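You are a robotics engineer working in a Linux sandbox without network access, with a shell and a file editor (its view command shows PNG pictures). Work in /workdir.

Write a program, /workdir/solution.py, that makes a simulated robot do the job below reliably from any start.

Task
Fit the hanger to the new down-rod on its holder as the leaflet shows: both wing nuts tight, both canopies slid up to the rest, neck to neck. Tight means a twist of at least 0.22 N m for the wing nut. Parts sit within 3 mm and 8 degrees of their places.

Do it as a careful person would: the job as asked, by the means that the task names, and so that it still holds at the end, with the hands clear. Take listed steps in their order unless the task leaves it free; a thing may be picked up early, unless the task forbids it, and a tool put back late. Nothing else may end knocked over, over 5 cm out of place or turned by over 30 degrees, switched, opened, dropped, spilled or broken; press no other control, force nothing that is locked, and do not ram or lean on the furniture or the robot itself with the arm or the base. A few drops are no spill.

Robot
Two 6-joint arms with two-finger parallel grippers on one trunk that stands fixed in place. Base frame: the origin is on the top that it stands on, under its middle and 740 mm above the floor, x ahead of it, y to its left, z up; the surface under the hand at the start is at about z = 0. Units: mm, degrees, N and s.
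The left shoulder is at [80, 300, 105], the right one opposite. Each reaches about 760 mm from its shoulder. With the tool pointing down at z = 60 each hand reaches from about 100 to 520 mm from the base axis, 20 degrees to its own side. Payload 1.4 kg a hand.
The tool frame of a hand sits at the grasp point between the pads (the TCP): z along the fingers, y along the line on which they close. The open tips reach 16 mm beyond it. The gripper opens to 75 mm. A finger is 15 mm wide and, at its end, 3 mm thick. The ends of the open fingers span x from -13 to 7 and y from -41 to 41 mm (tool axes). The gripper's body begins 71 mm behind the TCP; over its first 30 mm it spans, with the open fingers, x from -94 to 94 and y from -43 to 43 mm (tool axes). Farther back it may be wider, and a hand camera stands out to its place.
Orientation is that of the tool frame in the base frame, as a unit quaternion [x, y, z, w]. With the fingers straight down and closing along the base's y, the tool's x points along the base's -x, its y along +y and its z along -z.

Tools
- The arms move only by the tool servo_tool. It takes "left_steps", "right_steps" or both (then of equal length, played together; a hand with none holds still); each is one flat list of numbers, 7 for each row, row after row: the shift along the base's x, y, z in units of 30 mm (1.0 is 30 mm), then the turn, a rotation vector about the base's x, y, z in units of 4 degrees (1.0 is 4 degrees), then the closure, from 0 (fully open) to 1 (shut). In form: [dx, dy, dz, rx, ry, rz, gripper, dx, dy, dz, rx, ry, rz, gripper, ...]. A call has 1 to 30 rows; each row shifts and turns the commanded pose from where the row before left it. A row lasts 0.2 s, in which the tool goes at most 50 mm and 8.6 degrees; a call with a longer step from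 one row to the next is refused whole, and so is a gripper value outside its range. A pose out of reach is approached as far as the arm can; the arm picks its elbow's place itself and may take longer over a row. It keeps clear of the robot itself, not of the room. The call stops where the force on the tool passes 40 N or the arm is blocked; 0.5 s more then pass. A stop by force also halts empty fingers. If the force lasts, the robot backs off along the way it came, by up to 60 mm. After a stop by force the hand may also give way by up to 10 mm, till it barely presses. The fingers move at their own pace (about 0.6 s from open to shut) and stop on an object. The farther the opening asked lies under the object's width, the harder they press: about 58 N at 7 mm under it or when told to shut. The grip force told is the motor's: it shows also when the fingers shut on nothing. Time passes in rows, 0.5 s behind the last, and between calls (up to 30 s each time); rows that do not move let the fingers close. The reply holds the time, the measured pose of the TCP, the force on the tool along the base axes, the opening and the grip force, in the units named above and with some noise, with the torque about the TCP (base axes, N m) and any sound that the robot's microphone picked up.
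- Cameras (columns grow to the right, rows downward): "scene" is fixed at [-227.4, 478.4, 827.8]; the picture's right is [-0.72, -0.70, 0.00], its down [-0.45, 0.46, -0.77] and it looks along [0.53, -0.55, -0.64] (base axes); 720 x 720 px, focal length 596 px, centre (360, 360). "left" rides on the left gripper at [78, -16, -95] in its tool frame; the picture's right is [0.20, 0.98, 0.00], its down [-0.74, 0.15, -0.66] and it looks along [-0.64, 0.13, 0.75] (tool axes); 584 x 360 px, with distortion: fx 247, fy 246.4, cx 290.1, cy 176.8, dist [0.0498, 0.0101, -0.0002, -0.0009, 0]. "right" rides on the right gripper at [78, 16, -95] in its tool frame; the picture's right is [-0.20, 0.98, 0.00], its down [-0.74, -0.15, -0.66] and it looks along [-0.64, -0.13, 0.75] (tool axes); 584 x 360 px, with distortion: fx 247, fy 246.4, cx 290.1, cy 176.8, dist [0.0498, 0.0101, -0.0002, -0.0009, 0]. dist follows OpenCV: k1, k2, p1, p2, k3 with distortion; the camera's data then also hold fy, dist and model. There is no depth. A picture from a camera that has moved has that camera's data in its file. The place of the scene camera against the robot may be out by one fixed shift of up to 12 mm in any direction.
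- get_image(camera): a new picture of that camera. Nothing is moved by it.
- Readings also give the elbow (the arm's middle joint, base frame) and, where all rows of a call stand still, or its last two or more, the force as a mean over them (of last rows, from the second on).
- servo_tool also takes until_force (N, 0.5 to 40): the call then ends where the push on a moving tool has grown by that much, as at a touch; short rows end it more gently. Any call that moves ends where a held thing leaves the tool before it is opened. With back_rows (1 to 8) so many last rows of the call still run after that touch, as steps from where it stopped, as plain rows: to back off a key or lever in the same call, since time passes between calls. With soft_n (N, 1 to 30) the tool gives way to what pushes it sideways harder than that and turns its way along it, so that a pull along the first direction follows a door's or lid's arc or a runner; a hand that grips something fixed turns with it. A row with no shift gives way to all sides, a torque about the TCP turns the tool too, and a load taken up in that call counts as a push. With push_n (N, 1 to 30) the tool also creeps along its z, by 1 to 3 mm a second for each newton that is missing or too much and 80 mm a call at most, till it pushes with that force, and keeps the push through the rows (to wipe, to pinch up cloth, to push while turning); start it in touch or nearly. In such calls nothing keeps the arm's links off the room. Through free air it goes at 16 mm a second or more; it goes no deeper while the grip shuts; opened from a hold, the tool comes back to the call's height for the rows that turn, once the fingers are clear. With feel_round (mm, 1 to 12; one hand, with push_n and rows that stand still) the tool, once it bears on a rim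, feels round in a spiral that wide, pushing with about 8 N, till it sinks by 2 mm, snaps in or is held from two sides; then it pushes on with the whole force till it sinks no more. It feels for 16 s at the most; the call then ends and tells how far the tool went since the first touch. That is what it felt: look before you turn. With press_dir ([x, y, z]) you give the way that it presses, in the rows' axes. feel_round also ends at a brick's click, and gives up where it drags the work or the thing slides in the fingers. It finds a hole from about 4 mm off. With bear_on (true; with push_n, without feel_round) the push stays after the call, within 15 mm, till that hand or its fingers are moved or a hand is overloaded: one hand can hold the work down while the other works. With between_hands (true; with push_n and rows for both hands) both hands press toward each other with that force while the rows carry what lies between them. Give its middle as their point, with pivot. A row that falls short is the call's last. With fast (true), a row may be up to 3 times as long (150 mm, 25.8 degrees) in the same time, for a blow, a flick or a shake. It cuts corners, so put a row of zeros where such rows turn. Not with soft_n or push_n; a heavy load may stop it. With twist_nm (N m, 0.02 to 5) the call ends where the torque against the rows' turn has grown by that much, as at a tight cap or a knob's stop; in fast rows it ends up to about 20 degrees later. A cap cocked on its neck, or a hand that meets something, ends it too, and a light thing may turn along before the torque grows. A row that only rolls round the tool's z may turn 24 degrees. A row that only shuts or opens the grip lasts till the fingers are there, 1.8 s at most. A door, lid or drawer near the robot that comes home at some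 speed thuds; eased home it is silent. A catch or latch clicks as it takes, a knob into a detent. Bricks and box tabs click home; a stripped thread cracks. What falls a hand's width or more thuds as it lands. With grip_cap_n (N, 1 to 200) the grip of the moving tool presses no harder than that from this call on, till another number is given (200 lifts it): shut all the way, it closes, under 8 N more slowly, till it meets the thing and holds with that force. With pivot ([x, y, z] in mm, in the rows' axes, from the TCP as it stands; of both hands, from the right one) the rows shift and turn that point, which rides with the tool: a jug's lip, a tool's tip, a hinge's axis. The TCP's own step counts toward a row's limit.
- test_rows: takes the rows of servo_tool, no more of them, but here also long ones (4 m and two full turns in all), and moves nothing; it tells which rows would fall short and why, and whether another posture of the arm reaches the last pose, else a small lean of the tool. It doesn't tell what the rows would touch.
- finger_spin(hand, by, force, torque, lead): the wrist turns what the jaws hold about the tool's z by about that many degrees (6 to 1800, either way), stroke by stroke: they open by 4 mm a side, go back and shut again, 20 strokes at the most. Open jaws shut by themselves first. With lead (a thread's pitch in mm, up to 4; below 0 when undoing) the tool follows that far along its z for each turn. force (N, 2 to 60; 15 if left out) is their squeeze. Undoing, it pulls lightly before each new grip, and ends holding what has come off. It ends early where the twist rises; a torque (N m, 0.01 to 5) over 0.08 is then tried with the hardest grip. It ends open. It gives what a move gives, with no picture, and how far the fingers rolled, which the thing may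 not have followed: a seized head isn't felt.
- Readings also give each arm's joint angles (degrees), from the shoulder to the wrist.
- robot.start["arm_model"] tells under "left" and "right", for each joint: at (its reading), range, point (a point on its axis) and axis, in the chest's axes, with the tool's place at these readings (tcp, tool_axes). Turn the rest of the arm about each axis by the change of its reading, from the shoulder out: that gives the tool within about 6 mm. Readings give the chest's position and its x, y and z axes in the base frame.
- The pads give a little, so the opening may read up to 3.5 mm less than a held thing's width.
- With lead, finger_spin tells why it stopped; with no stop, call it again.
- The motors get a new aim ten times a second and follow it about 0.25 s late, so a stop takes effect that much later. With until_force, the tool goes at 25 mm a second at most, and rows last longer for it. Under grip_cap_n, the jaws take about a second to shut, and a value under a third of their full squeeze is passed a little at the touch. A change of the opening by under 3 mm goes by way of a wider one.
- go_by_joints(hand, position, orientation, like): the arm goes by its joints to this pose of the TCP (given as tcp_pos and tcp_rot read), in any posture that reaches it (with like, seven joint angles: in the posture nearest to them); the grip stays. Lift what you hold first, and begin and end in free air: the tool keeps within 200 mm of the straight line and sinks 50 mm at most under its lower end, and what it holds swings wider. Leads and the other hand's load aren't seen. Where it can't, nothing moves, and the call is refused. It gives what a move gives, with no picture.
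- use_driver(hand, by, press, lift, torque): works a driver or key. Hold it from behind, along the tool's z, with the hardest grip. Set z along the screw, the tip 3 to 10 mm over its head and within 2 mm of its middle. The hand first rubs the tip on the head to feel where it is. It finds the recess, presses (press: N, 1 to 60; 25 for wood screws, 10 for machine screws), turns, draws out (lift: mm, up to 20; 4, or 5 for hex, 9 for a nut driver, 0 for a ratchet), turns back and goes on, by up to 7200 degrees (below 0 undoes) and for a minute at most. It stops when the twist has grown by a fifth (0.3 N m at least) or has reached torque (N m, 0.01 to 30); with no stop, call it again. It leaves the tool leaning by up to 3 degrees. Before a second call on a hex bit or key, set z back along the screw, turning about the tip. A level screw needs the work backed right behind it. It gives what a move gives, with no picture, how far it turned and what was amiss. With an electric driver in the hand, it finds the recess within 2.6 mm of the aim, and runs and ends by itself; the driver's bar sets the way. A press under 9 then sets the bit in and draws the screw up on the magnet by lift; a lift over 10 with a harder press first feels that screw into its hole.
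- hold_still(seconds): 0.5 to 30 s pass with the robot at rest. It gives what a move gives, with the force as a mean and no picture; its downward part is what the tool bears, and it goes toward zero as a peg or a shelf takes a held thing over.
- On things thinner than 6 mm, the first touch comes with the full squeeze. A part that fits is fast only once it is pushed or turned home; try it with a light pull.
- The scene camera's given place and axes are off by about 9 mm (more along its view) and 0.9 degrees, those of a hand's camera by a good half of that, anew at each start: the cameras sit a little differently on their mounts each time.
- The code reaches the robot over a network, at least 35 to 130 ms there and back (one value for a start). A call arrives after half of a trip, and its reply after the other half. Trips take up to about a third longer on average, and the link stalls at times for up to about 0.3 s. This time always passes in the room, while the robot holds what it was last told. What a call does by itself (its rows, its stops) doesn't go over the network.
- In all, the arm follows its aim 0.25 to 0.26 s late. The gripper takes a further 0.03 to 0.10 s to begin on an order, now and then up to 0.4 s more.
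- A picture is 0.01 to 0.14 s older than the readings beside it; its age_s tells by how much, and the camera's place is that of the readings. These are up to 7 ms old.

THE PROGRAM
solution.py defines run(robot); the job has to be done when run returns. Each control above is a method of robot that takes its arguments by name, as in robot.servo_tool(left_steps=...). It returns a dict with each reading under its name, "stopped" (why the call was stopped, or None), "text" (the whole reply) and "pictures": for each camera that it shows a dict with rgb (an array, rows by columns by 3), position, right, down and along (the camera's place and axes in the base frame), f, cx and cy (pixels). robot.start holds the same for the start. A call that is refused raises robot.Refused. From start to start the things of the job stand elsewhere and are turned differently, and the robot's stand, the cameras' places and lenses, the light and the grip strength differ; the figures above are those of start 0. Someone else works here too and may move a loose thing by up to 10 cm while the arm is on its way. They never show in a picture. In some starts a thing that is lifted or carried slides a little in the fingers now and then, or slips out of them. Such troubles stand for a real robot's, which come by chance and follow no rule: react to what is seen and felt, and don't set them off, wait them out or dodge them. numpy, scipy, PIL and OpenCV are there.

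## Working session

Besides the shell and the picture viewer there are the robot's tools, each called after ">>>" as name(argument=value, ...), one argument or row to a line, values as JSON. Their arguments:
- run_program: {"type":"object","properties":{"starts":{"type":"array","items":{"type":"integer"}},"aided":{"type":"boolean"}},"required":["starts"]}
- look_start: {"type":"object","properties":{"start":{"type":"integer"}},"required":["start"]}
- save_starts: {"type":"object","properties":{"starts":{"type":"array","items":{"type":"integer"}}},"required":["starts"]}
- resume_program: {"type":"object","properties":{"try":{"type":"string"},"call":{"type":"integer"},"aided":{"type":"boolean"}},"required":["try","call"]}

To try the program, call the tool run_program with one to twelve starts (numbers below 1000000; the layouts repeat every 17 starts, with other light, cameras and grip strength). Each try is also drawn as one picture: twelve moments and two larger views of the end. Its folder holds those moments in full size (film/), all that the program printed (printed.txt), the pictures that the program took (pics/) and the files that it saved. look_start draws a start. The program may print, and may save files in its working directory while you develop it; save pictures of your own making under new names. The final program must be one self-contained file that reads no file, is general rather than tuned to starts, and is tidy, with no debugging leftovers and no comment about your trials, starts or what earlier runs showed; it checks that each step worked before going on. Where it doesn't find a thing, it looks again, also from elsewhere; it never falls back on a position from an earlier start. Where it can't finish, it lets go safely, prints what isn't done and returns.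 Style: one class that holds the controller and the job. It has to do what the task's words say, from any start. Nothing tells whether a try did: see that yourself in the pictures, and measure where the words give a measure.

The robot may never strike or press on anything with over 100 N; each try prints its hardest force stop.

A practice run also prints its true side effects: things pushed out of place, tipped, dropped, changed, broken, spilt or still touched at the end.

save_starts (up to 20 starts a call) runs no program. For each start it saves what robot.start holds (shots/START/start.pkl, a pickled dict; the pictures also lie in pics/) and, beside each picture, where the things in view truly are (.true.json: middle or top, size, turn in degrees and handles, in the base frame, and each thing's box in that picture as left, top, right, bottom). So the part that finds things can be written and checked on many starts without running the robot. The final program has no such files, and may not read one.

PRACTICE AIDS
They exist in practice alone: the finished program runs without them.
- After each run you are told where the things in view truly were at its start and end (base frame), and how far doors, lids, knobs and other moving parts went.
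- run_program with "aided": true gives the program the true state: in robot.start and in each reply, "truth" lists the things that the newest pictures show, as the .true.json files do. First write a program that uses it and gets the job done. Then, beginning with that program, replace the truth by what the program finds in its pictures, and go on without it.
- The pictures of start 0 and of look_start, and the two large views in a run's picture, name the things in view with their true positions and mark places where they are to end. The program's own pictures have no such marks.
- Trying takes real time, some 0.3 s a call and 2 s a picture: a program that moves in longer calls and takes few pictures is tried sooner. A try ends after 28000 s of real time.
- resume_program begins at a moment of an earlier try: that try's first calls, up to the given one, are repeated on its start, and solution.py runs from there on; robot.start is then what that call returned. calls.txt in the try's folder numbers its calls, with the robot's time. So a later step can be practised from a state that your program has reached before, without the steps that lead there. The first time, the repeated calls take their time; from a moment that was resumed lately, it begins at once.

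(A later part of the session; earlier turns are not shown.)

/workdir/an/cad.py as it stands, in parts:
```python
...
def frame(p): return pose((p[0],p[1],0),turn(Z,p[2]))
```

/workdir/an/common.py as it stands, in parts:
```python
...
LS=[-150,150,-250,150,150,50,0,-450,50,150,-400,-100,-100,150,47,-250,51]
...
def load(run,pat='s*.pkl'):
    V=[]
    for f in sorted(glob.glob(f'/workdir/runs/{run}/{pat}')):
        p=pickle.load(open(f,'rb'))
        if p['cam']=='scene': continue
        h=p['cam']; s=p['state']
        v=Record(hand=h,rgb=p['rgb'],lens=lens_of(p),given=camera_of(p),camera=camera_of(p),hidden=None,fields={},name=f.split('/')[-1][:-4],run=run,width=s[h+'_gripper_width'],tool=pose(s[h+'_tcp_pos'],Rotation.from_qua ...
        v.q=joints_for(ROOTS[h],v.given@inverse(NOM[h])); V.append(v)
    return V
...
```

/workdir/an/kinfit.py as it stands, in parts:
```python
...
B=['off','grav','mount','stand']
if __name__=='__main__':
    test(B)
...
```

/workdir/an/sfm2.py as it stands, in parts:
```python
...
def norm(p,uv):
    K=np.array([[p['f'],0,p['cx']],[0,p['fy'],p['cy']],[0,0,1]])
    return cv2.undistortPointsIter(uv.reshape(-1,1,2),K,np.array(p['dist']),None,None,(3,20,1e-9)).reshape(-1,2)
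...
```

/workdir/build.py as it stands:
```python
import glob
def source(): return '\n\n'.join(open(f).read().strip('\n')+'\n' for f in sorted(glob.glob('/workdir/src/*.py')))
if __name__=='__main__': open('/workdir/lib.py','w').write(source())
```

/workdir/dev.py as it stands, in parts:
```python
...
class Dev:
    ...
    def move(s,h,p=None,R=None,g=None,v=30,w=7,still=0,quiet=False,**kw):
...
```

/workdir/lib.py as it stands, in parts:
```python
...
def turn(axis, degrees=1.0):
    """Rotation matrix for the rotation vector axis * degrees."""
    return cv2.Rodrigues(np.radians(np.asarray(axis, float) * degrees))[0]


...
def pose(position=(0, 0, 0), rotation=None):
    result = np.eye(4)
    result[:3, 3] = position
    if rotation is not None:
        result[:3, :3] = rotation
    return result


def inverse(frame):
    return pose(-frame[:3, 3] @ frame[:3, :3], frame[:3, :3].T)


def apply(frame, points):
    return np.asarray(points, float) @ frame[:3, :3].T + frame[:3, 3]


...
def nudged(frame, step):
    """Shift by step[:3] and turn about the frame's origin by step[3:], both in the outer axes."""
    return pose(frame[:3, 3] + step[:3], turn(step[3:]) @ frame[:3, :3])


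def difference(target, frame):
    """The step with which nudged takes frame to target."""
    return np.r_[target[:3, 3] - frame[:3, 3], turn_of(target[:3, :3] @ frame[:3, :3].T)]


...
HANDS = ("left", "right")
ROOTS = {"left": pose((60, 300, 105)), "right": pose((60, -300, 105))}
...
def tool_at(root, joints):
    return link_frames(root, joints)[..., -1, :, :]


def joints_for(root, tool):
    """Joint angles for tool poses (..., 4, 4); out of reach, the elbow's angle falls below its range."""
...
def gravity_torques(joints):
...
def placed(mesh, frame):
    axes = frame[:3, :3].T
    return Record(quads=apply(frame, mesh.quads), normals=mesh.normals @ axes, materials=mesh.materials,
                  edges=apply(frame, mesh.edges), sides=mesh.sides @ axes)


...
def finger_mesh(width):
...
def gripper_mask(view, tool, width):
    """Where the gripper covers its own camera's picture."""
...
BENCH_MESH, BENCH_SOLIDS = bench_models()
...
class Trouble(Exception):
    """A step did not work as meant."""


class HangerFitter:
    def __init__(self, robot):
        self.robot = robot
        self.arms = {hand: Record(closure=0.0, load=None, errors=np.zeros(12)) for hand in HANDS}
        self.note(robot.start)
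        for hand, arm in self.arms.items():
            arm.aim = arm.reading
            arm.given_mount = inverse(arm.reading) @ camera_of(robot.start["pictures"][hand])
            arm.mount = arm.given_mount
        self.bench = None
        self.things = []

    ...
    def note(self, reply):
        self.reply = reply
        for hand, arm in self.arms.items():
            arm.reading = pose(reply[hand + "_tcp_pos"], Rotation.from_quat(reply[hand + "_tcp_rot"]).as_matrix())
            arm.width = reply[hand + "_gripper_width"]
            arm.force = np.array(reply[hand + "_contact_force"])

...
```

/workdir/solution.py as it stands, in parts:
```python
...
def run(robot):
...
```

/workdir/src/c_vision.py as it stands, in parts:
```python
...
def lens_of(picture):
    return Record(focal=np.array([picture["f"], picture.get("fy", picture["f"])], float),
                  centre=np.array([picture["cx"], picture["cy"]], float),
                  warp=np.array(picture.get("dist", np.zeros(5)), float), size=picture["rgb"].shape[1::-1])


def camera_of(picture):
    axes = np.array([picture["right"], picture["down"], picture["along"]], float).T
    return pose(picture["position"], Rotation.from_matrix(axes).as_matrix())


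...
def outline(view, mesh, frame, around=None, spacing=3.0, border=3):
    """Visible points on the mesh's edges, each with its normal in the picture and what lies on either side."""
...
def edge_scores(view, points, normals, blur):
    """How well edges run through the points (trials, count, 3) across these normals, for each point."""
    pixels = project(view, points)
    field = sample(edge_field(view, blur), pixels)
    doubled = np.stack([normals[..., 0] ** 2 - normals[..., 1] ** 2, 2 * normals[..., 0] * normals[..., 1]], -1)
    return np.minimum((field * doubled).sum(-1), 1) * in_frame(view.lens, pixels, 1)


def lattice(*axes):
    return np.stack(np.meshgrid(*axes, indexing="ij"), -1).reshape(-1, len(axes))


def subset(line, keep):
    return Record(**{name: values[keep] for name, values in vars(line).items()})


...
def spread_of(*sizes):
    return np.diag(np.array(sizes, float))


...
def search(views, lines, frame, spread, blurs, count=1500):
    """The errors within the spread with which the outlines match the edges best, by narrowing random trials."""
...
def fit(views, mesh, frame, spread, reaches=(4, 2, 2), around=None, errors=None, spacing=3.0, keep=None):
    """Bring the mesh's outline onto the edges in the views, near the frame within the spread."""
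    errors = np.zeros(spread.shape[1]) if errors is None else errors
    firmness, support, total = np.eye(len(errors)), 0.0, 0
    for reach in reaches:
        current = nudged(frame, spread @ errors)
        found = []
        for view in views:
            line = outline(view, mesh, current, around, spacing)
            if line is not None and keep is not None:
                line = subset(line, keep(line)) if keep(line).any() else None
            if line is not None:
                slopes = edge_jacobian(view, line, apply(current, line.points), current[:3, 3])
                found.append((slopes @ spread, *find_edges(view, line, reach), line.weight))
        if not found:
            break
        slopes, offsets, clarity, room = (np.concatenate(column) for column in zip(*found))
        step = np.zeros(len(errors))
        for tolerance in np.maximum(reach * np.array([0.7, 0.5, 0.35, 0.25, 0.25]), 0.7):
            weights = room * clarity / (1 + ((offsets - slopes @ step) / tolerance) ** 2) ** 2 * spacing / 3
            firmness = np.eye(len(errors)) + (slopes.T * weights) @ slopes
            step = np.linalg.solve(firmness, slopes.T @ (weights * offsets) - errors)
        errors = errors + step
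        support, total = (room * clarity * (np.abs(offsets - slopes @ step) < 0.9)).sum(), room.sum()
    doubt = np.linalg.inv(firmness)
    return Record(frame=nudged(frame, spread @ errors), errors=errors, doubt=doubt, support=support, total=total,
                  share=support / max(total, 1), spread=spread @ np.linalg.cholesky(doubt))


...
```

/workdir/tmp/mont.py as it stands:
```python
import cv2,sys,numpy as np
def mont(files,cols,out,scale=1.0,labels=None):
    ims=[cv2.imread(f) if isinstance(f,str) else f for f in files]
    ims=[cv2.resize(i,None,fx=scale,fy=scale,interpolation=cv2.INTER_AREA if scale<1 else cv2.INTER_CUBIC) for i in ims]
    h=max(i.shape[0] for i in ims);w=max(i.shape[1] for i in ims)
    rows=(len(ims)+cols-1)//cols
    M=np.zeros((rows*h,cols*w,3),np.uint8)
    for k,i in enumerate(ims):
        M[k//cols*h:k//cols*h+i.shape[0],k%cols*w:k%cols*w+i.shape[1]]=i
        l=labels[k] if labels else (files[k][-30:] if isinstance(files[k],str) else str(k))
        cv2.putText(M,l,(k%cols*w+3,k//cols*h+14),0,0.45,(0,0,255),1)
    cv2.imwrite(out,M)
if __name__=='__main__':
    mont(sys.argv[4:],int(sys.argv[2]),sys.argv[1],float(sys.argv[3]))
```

View /workdir/tmp/a.png

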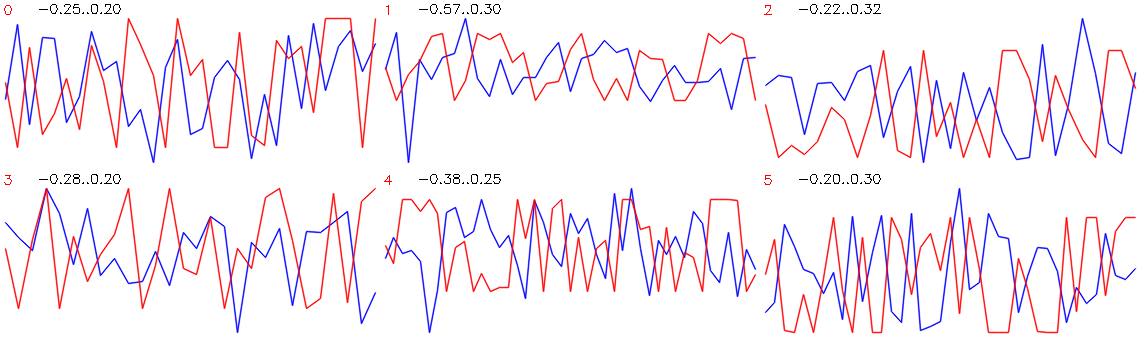

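```bash
cd /workdir
cat > src/e_job.py <<'E'
# --------------------------------------------------------------------------
# The controller and the job
# --------------------------------------------------------------------------

DEAD_BAND = np.array([0.2, 0.25, 0.3, 0.6, 0.6, 1.2])
BASE_PLAY = 0.12
WRIST_PLAY = np.array([0, 0, 0, 0.2, 0.2, 0])
# An arm's errors: joint offsets, give under gravity, passing slack, camera mount, foot (height and tilt).
OFFSETS, GIVE, SLACK, MOUNT, FOOT = slice(0, 6), slice(6, 12), slice(12, 18), slice(18, 24), slice(24, 27)
USUAL_ERRORS = np.r_[np.zeros(6), 0, 0.035, 0.07, 0.15, 0.2, 0, np.zeros(12), -1, 0, -0.6]
ERROR_SIZES = np.r_[1.6, 1.6, 1.8, 2.8, 2.6, 2.8, 0.001, 0.015, 0.05, 0.12, 0.15, 0.1,
                    0.11, 0.07, 0.08, 0.09, 0.09, 0.12, 0.5, 0.4, 0.6, 0.2, 0.2, 0.2, 2, 0.3, 0.4]
STAND_SIZES = np.array([16.0, 16.0, 0.8])


class Trouble(Exception):
    """A step did not work as meant."""


class HangerFitter:
    """All poses are kept in the bench's frame; only readings and aims are in the robot's base frame."""

    def __init__(self, robot):
        self.robot = robot
        self.errors = np.r_[np.zeros(3), USUAL_ERRORS, USUAL_ERRORS]
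        self.sizes = np.r_[STAND_SIZES, ERROR_SIZES, ERROR_SIZES]
        self.doubt = np.diag(self.sizes ** 2)
        self.arms = {}
        for k, hand in enumerate(HANDS):
            reading = self.reading_in(robot.start, hand)
            self.arms[hand] = Record(
                name=hand, index=3 + len(ERROR_SIZES) * k + np.arange(len(ERROR_SIZES)), aim=reading, closure=0.0,
                joints=joints_for(ROOTS[hand], reading), play=0.0, load=None, calibrated=False,
                given_mount=inverse(reading) @ camera_of(robot.start["pictures"][hand]), mount=None)
        self.note(robot.start)
        self.things = []

    # ---- where the arms truly are ----

    @staticmethod
    def reading_in(reply, hand):
        return pose(reply[hand + "_tcp_pos"], Rotation.from_quat(reply[hand + "_tcp_rot"]).as_matrix())

    def note(self, reply):
        self.reply = reply
        for hand, arm in self.arms.items():
            self.note_pose(arm, self.reading_in(reply, hand))
            arm.width = reply[hand + "_gripper_width"]
            arm.force = np.array(reply[hand + "_contact_force"])

    def note_pose(self, arm, reading):
        """Take a new reading; what was known of the joints' slack fades as they move."""
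        joints = joints_for(ROOTS[arm.name], reading)
        keep = np.ones(len(self.errors))
        keep[arm.index[SLACK]] = np.exp(-np.abs(joints - arm.joints).max() / 25 - np.abs(joints - arm.joints) / 8)
        self.errors *= keep
        self.doubt = self.doubt * np.outer(keep, keep) + np.diag((1 - keep ** 2) * self.sizes ** 2)
        arm.play = np.clip(arm.play + joints[0] - arm.joints[0], -BASE_PLAY, BASE_PLAY)
        arm.joints, arm.reading = joints, reading

    def root(self, arm, errors=None):
        errors = self.errors if errors is None else errors
        height, roll, pitch = errors[arm.index[FOOT]]
        stand = pose((*errors[:2], height), turn(Z, errors[2]))
        return stand @ ROOTS[arm.name] @ pose(rotation=turn([roll, pitch, 0]))

    def joint_errors(self, arm, joints, errors=None):
        own = (self.errors if errors is None else errors)[arm.index]
        torques = gravity_torques(joints)
        return own[OFFSETS] + own[GIVE] * torques + own[SLACK] + WRIST_PLAY * np.tanh(torques / 0.15)

    def posture(self, arm, errors=None):
        return arm.joints + self.joint_errors(arm, arm.joints, errors) - arm.play * np.eye(6)[0]

    def tool(self, arm, errors=None):
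        return tool_at(self.root(arm, errors), self.posture(arm, errors))

    def mount(self, arm, errors=None):
        return nudged(arm.mount, (self.errors if errors is None else errors)[arm.index[MOUNT]])

    def picture(self, arm):
        picture = self.robot.get_image(camera=arm.name)["pictures"][arm.name]
        self.note_pose(arm, camera_of(picture) @ inverse(arm.given_mount))
        return Record(rgb=picture["rgb"], lens=lens_of(picture), camera=None, hidden=None, fields={}, width=arm.width)

    def find_mount(self, arm, views):
        """Where the camera sits on the gripper, from the fingers in views at several openings."""
        def rim(line):
            return (line.materials[:, 0] != line.materials[:, 1]) & (line.points[:, 2] > -45)

        shifts, scores = lattice(*[np.arange(-15, 15.1, 1.5)] * 3), 0
        for view in views:
            view.camera = arm.given_mount
            line = outline(view, finger_mesh(view.width), np.eye(4))
            line = subset(line, rim(line) & (line.points[:, 2] > -25))
            scores = scores + edge_scores(view, line.points - shifts[:, None], line.normals, 3).sum(1)
        centre = pose(arm.given_mount[:3, 3])
        found = fit(views, [placed(finger_mesh(view.width), inverse(centre)) for view in views], centre,
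                    spread_of(4, 4, 4, 0.3, 0.3, 0.3), (5, 3, 2, 2), keep=lambda line: rim(
                        Record(materials=line.materials, points=apply(centre, line.points))),
                    errors=np.r_[-shifts[scores.argmax()] / 4, 0, 0, 0])
        arm.mount = centre @ inverse(found.frame) @ arm.given_mount
        return found.share

    def place_camera(self, arm, view):
        """Set the view's camera from the readings, and improve it and the arm's errors from the bench's edges."""
        view.camera = self.mount(arm)
        view.hidden = gripper_mask(view, np.eye(4), view.width)
        camera = view.camera = self.tool(arm) @ self.mount(arm)
        slopes = np.zeros((6, len(self.errors)))
        for k in (0, 1, 2, *arm.index):
            errors = self.errors + 0.01 * np.eye(len(self.errors))[k]
            slopes[:, k] = difference(self.tool(arm, errors) @ self.mount(arm, errors), camera) / 0.01
        factor = np.linalg.cholesky(self.doubt)
        spread = -np.c_[slopes @ factor, spread_of(0.15, 0.15, 0.15, 0.04, 0.04, 0.04)]
        centre = pose(camera[:3, 3])
        mesh, around, errors = placed(BENCH_MESH, inverse(centre)), self.scenery(arm, view, bench=False), None
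        vague = np.linalg.norm(spread[:3]) + 4.3 * np.linalg.norm(spread[3:]) > 8
        if vague:
            line = outline(view, mesh, centre, spacing=8, border=-40)
            if line is not None:
                errors = search([view], [line], centre, spread, (8, 6, 4, 3, 2))
        found = fit([view], mesh, centre, spread, (6, 4, 2, 2) if vague else (4, 2), around, errors, spacing=4)
        view.anchored = found.share > 0.5 and found.support > (120 if vague else 20)
        if view.anchored:
            self.errors = self.errors + factor @ found.errors[:-6]
            self.doubt = factor @ (0.97 * found.doubt[:-6, :-6] + 0.03 * np.eye(len(factor)) * 0) @ factor.T / 0.97
            view.camera = nudged(camera, -spread @ found.errors)
        view.tool = view.camera @ inverse(self.mount(arm))
        view.found = found
        return view

    def scenery(self, arm, view, bench=True):
        return BENCH_MESH if bench else None
E
python - <<'E'
s=open('/workdir/src/e_job.py').read()
s=s.replace("factor @ (0.97 * found.doubt[:-6, :-6] + 0.03 * np.eye(len(factor)) * 0) @ factor.T / 0.97","factor @ found.doubt[:-6, :-6] @ factor.T")
open('/workdir/src/e_job.py','w').write(s)
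s=open('/workdir/src/c_vision.py').read()
s=s.replace('''        for view in views:
            line = outline(view, mesh, current, around, spacing)''','''        for view, own in zip(views, mesh if isinstance(mesh, list) else [mesh] * len(views)):
            line = outline(view, own, current, around, spacing)''')
open('/workdir/src/c_vision.py','w').write(s)
E
cat > an/replay.py <<'E'
from common import *
class Tape:
    def __init__(s,run):
        s.P=[pickle.load(open(f,'rb')) for f in sorted(glob.glob(f'/workdir/runs/{run}/s*.pkl'))]; s.k=int(run.split('start')[1]); s.start=pickle.load(open(f'/workdir/shots/{s.k%17}/start.pkl','rb'))
    def get_image(s,camera): return dict(pictures={camera:s.cur})
def replay(run):
    t=Tape(run); s=HangerFitter(t); p=t.P[0]; v=Record(rgb=p['rgb'],lens=lens_of(p),camera=camera_of(p),hidden=None,fields={})
    s.errors[:3]=[-455.5+50*(t.k%17==10)+8,-LS[t.k%17]-157-8,0]; V=[]; rep=[]
    def pic(p):
        t.cur=p; s.note(p['state']); v=s.picture(s.arms[p['cam']]); v.tag=p['tag']; v.truth=p['truth']; v.hand=p['cam']; v.run=run; v.name='s%03d'%[id(x) for x in t.P].index(id(p)); return v
    for h in HANDS:
        P=[p for p in t.P if p['cam']==h]; a=s.arms[h]
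        if not P: continue
        sh=s.find_mount(a,[pic(p) for p in P if p['tag']=='fingers'])
        for p in P[3:]:
            v=pic(p); C=s.tool(a)@s.mount(a); s.place_camera(a,v); v.mount=s.mount(a); V.append(v); tip=difference(v.tool,C@inverse(v.mount)); rep.append(np.r_[v.anchored,v.found.share,tip])
    rep=np.array(rep); print(run,'mount',round(sh,2),'ok',rep[:,0].mean().round(2),'share',np.median(rep[:,1]).round(2),'innov',1.48*np.median(np.abs(rep[rep[:,0]>0,2:]),0),s.errors[:3])
    for v in V: v.rgb=v.hidden=None; v.fields={}; v.stand=pose((*s.errors[:2],0),turn(Z,s.errors[2]))
    return V
if __name__=='__main__':
    V=sum([replay(f'008_start{k}') for k in (17,18,19,23,24,31)],[]); pickle.dump((V,0,0,0),open('cal3.pk','wb'))
E
cd an; time python replay.py
```

```text
008_start17 mount 0.7 ok 0.73 share 0.7 innov [0.99 0.7  1.11 0.12 0.18 0.2 ] [-456.05  -17.06    1.63]
008_start18 mount 0.57 ok 0.89 share 0.65 innov [0.58 0.72 0.57 0.11 0.12 0.15] [-440.32 -310.89    0.06]
008_start19 mount 0.74 ok 0.97 share 0.73 innov [0.91 0.99 0.69 0.12 0.16 0.16] [-454.92   84.78   -0.16]
008_start23 mount 0.74 ok 0.99 share 0.77 innov [0.53 0.69 0.5  0.09 0.1  0.14] [-452.1  -165.33    0.06]
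008_start24 mount 0.59 ok 0.92 share 0.68 innov [0.74 0.65 0.49 0.09 0.12 0.14] [-459.63  285.98    2.07]
008_start31 mount 0.47 ok 0.98 share 0.73 innov [0.46 0.63 0.36 0.05 0.07 0.16] [-464.34 -211.67    0.32]
real	0m54.681s
user	0m50.430s
sys	0m3.714s
```

```bash
cd /workdir && ls -la . src an runs && cat build.py && wc -l src/*
```

```text
.:
total 116
drwxr-xr-x 10 agent agent  4096 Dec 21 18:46 .
drwxr-xr-x 22 root  root   4096 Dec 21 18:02 ..
drwxr-xr-x  2 agent agent  4096 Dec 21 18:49 __pycache__
drwxr-xr-x  2 agent agent  4096 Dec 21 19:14 an
-rw-r--r--  1 agent agent   195 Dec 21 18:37 build.py
-rw-r--r--  1 agent agent  1793 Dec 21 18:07 dev.py
-rw-r--r--  1 agent agent  1061 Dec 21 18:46 fake.py
-rw-r--r--  1 agent agent  1906 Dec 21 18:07 kin.py
-rw-r--r--  1 agent agent 42270 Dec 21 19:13 lib.py
drwxr-xr-x  2 agent agent  4096 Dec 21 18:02 pics
-rw-r--r--  1 agent agent  1150 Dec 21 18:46 probe.py
drwxr-xr-x 16 agent agent  4096 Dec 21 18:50 runs
drwxr-xr-x 19 agent agent  4096 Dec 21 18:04 shots
-rw-r--r--  1 agent agent  2263 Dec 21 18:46 solution.py
drwxr-xr-x  2 agent agent  4096 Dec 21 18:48 src
drwxr-xr-x  3 agent agent  4096 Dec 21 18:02 start0
drwxr-xr-x  7 agent agent  4096 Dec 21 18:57 tmp
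-rw-r--r--  1 agent agent   733 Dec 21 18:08 vis.py

an:
total 127236
drwxr-xr-x  2 agent agent     4096 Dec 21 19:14 .
drwxr-xr-x 10 agent agent     4096 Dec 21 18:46 ..
-rw-r--r--  1 agent agent      731 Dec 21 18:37 K13.pk
-rw-r--r--  1 agent agent 51881347 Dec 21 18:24 P13.pkl
-rw-r--r--  1 agent agent  2487132 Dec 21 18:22 ba_005_start13.pkl
-rw-r--r--  1 agent agent  2555817 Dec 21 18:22 ba_005_start30.pkl
-rw-r--r--  1 agent agent     1533 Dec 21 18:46 cad.py
-rw-r--r--  1 agent agent    78671 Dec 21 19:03 cal1.pk
-rw-r--r--  1 agent agent     3795 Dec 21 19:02 cal1.py
-rw-r--r--  1 agent agent 21311931 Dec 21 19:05 cal2.pk
-rw-r--r--  1 agent agent     3454 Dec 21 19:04 cal2.py
-rw-r--r--  1 agent agent 15732915 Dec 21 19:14 cal3.pk
-rw-r--r--  1 agent agent     2682 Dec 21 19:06 common.py
-rw-r--r--  1 agent agent     4324 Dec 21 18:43 fing.pk
-rw-r--r--  1 agent agent      510 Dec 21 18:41 fing0.py
-rw-r--r--  1 agent agent     4494 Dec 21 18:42 fing1.py
-rw-r--r--  1 agent agent     2382 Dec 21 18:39 fit1.pk
-rw-r--r--  1 agent agent     3851 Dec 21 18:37 fixfit.py
-rw-r--r--  1 agent agent     3296 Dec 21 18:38 fixfit2.py
-rw-r--r--  1 agent agent     2901 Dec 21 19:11 kinfit.py
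-rw-r--r--  1 agent agent  4187563 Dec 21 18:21 match_005_start13.pkl
-rw-r--r--  1 agent agent  4527296 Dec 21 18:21 match_005_start30.pkl
-rw-r--r--  1 agent agent   242081 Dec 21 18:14 med_005_start13_left.png
-rw-r--r--  1 agent agent   245421 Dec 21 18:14 med_005_start13_right.png
-rw-r--r--  1 agent agent   227061 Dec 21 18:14 med_005_start30_left.png
-rw-r--r--  1 agent agent   237864 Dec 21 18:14 med_005_start30_right.png
-rw-r--r--  1 agent agent     1972 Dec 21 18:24 ortho.py
-rw-r--r--  1 agent agent     1581 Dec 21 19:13 replay.py
-rw-r--r--  1 agent agent 26446304 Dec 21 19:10 scenes.pk
-rw-r--r--  1 agent agent      833 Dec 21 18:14 sfm1.py
-rw-r--r--  1 agent agent     2973 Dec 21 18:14 sfm2.py
-rw-r--r--  1 agent agent     3666 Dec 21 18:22 sfm3.py
-rw-r--r--  1 agent agent     2812 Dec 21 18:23 sfm4.py
-rw-r--r--  1 agent agent      765 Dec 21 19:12 z.py

runs:
total 64
drwxr-xr-x 16 agent agent 4096 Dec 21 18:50 .
drwxr-xr-x 10 agent agent 4096 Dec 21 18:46 ..
drwxr-xr-x  3 agent agent 4096 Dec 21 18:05 002_start1
drwxr-xr-x  4 agent agent 4096 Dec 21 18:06 003_start0
drwxr-xr-x  4 agent agent 4096 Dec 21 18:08 004_start0
drwxr-xr-x  4 agent agent 4096 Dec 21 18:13 005_start13
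drwxr-xr-x  4 agent agent 4096 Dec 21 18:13 005_start30
drwxr-xr-x  4 agent agent 4096 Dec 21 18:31 006_start13
drwxr-xr-x  4 agent agent 4096 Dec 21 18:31 006_start47
drwxr-xr-x  4 agent agent 4096 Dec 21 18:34 007_start2
drwxr-xr-x  4 agent agent 4096 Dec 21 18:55 008_start17
drwxr-xr-x  4 agent agent 4096 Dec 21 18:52 008_start18
drwxr-xr-x  4 agent agent 4096 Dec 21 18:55 008_start19
drwxr-xr-x  4 agent agent 4096 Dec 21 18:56 008_start23
drwxr-xr-x  4 agent agent 4096 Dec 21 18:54 008_start24
drwxr-xr-x  4 agent agent 4096 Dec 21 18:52 008_start31

src:
total 56
drwxr-xr-x  2 agent agent  4096 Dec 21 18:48 .
drwxr-xr-x 10 agent agent  4096 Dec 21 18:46 ..
-rw-r--r--  1 agent agent  8741 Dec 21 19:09 a_geometry.py
-rw-r--r--  1 agent agent  7563 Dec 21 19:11 b_models.py
-rw-r--r--  1 agent agent 14826 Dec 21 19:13 c_vision.py
-rw-r--r--  1 agent agent  4085 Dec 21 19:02 d_planning.py
-rw-r--r--  1 agent agent  7047 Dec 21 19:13 e_job.py
import glob
def source(): return '\n\n'.join(open(f).read().strip('\n')+'\n' for f in sorted(glob.glob('/workdir/src/*.py')))
if __name__=='__main__': open('/workdir/lib.py','w').write(source())
  226 src/a_geometry.py
  144 src/b_models.py
  276 src/c_vision.py
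   80 src/d_planning.py
  134 src/e_job.py
  860 total
```

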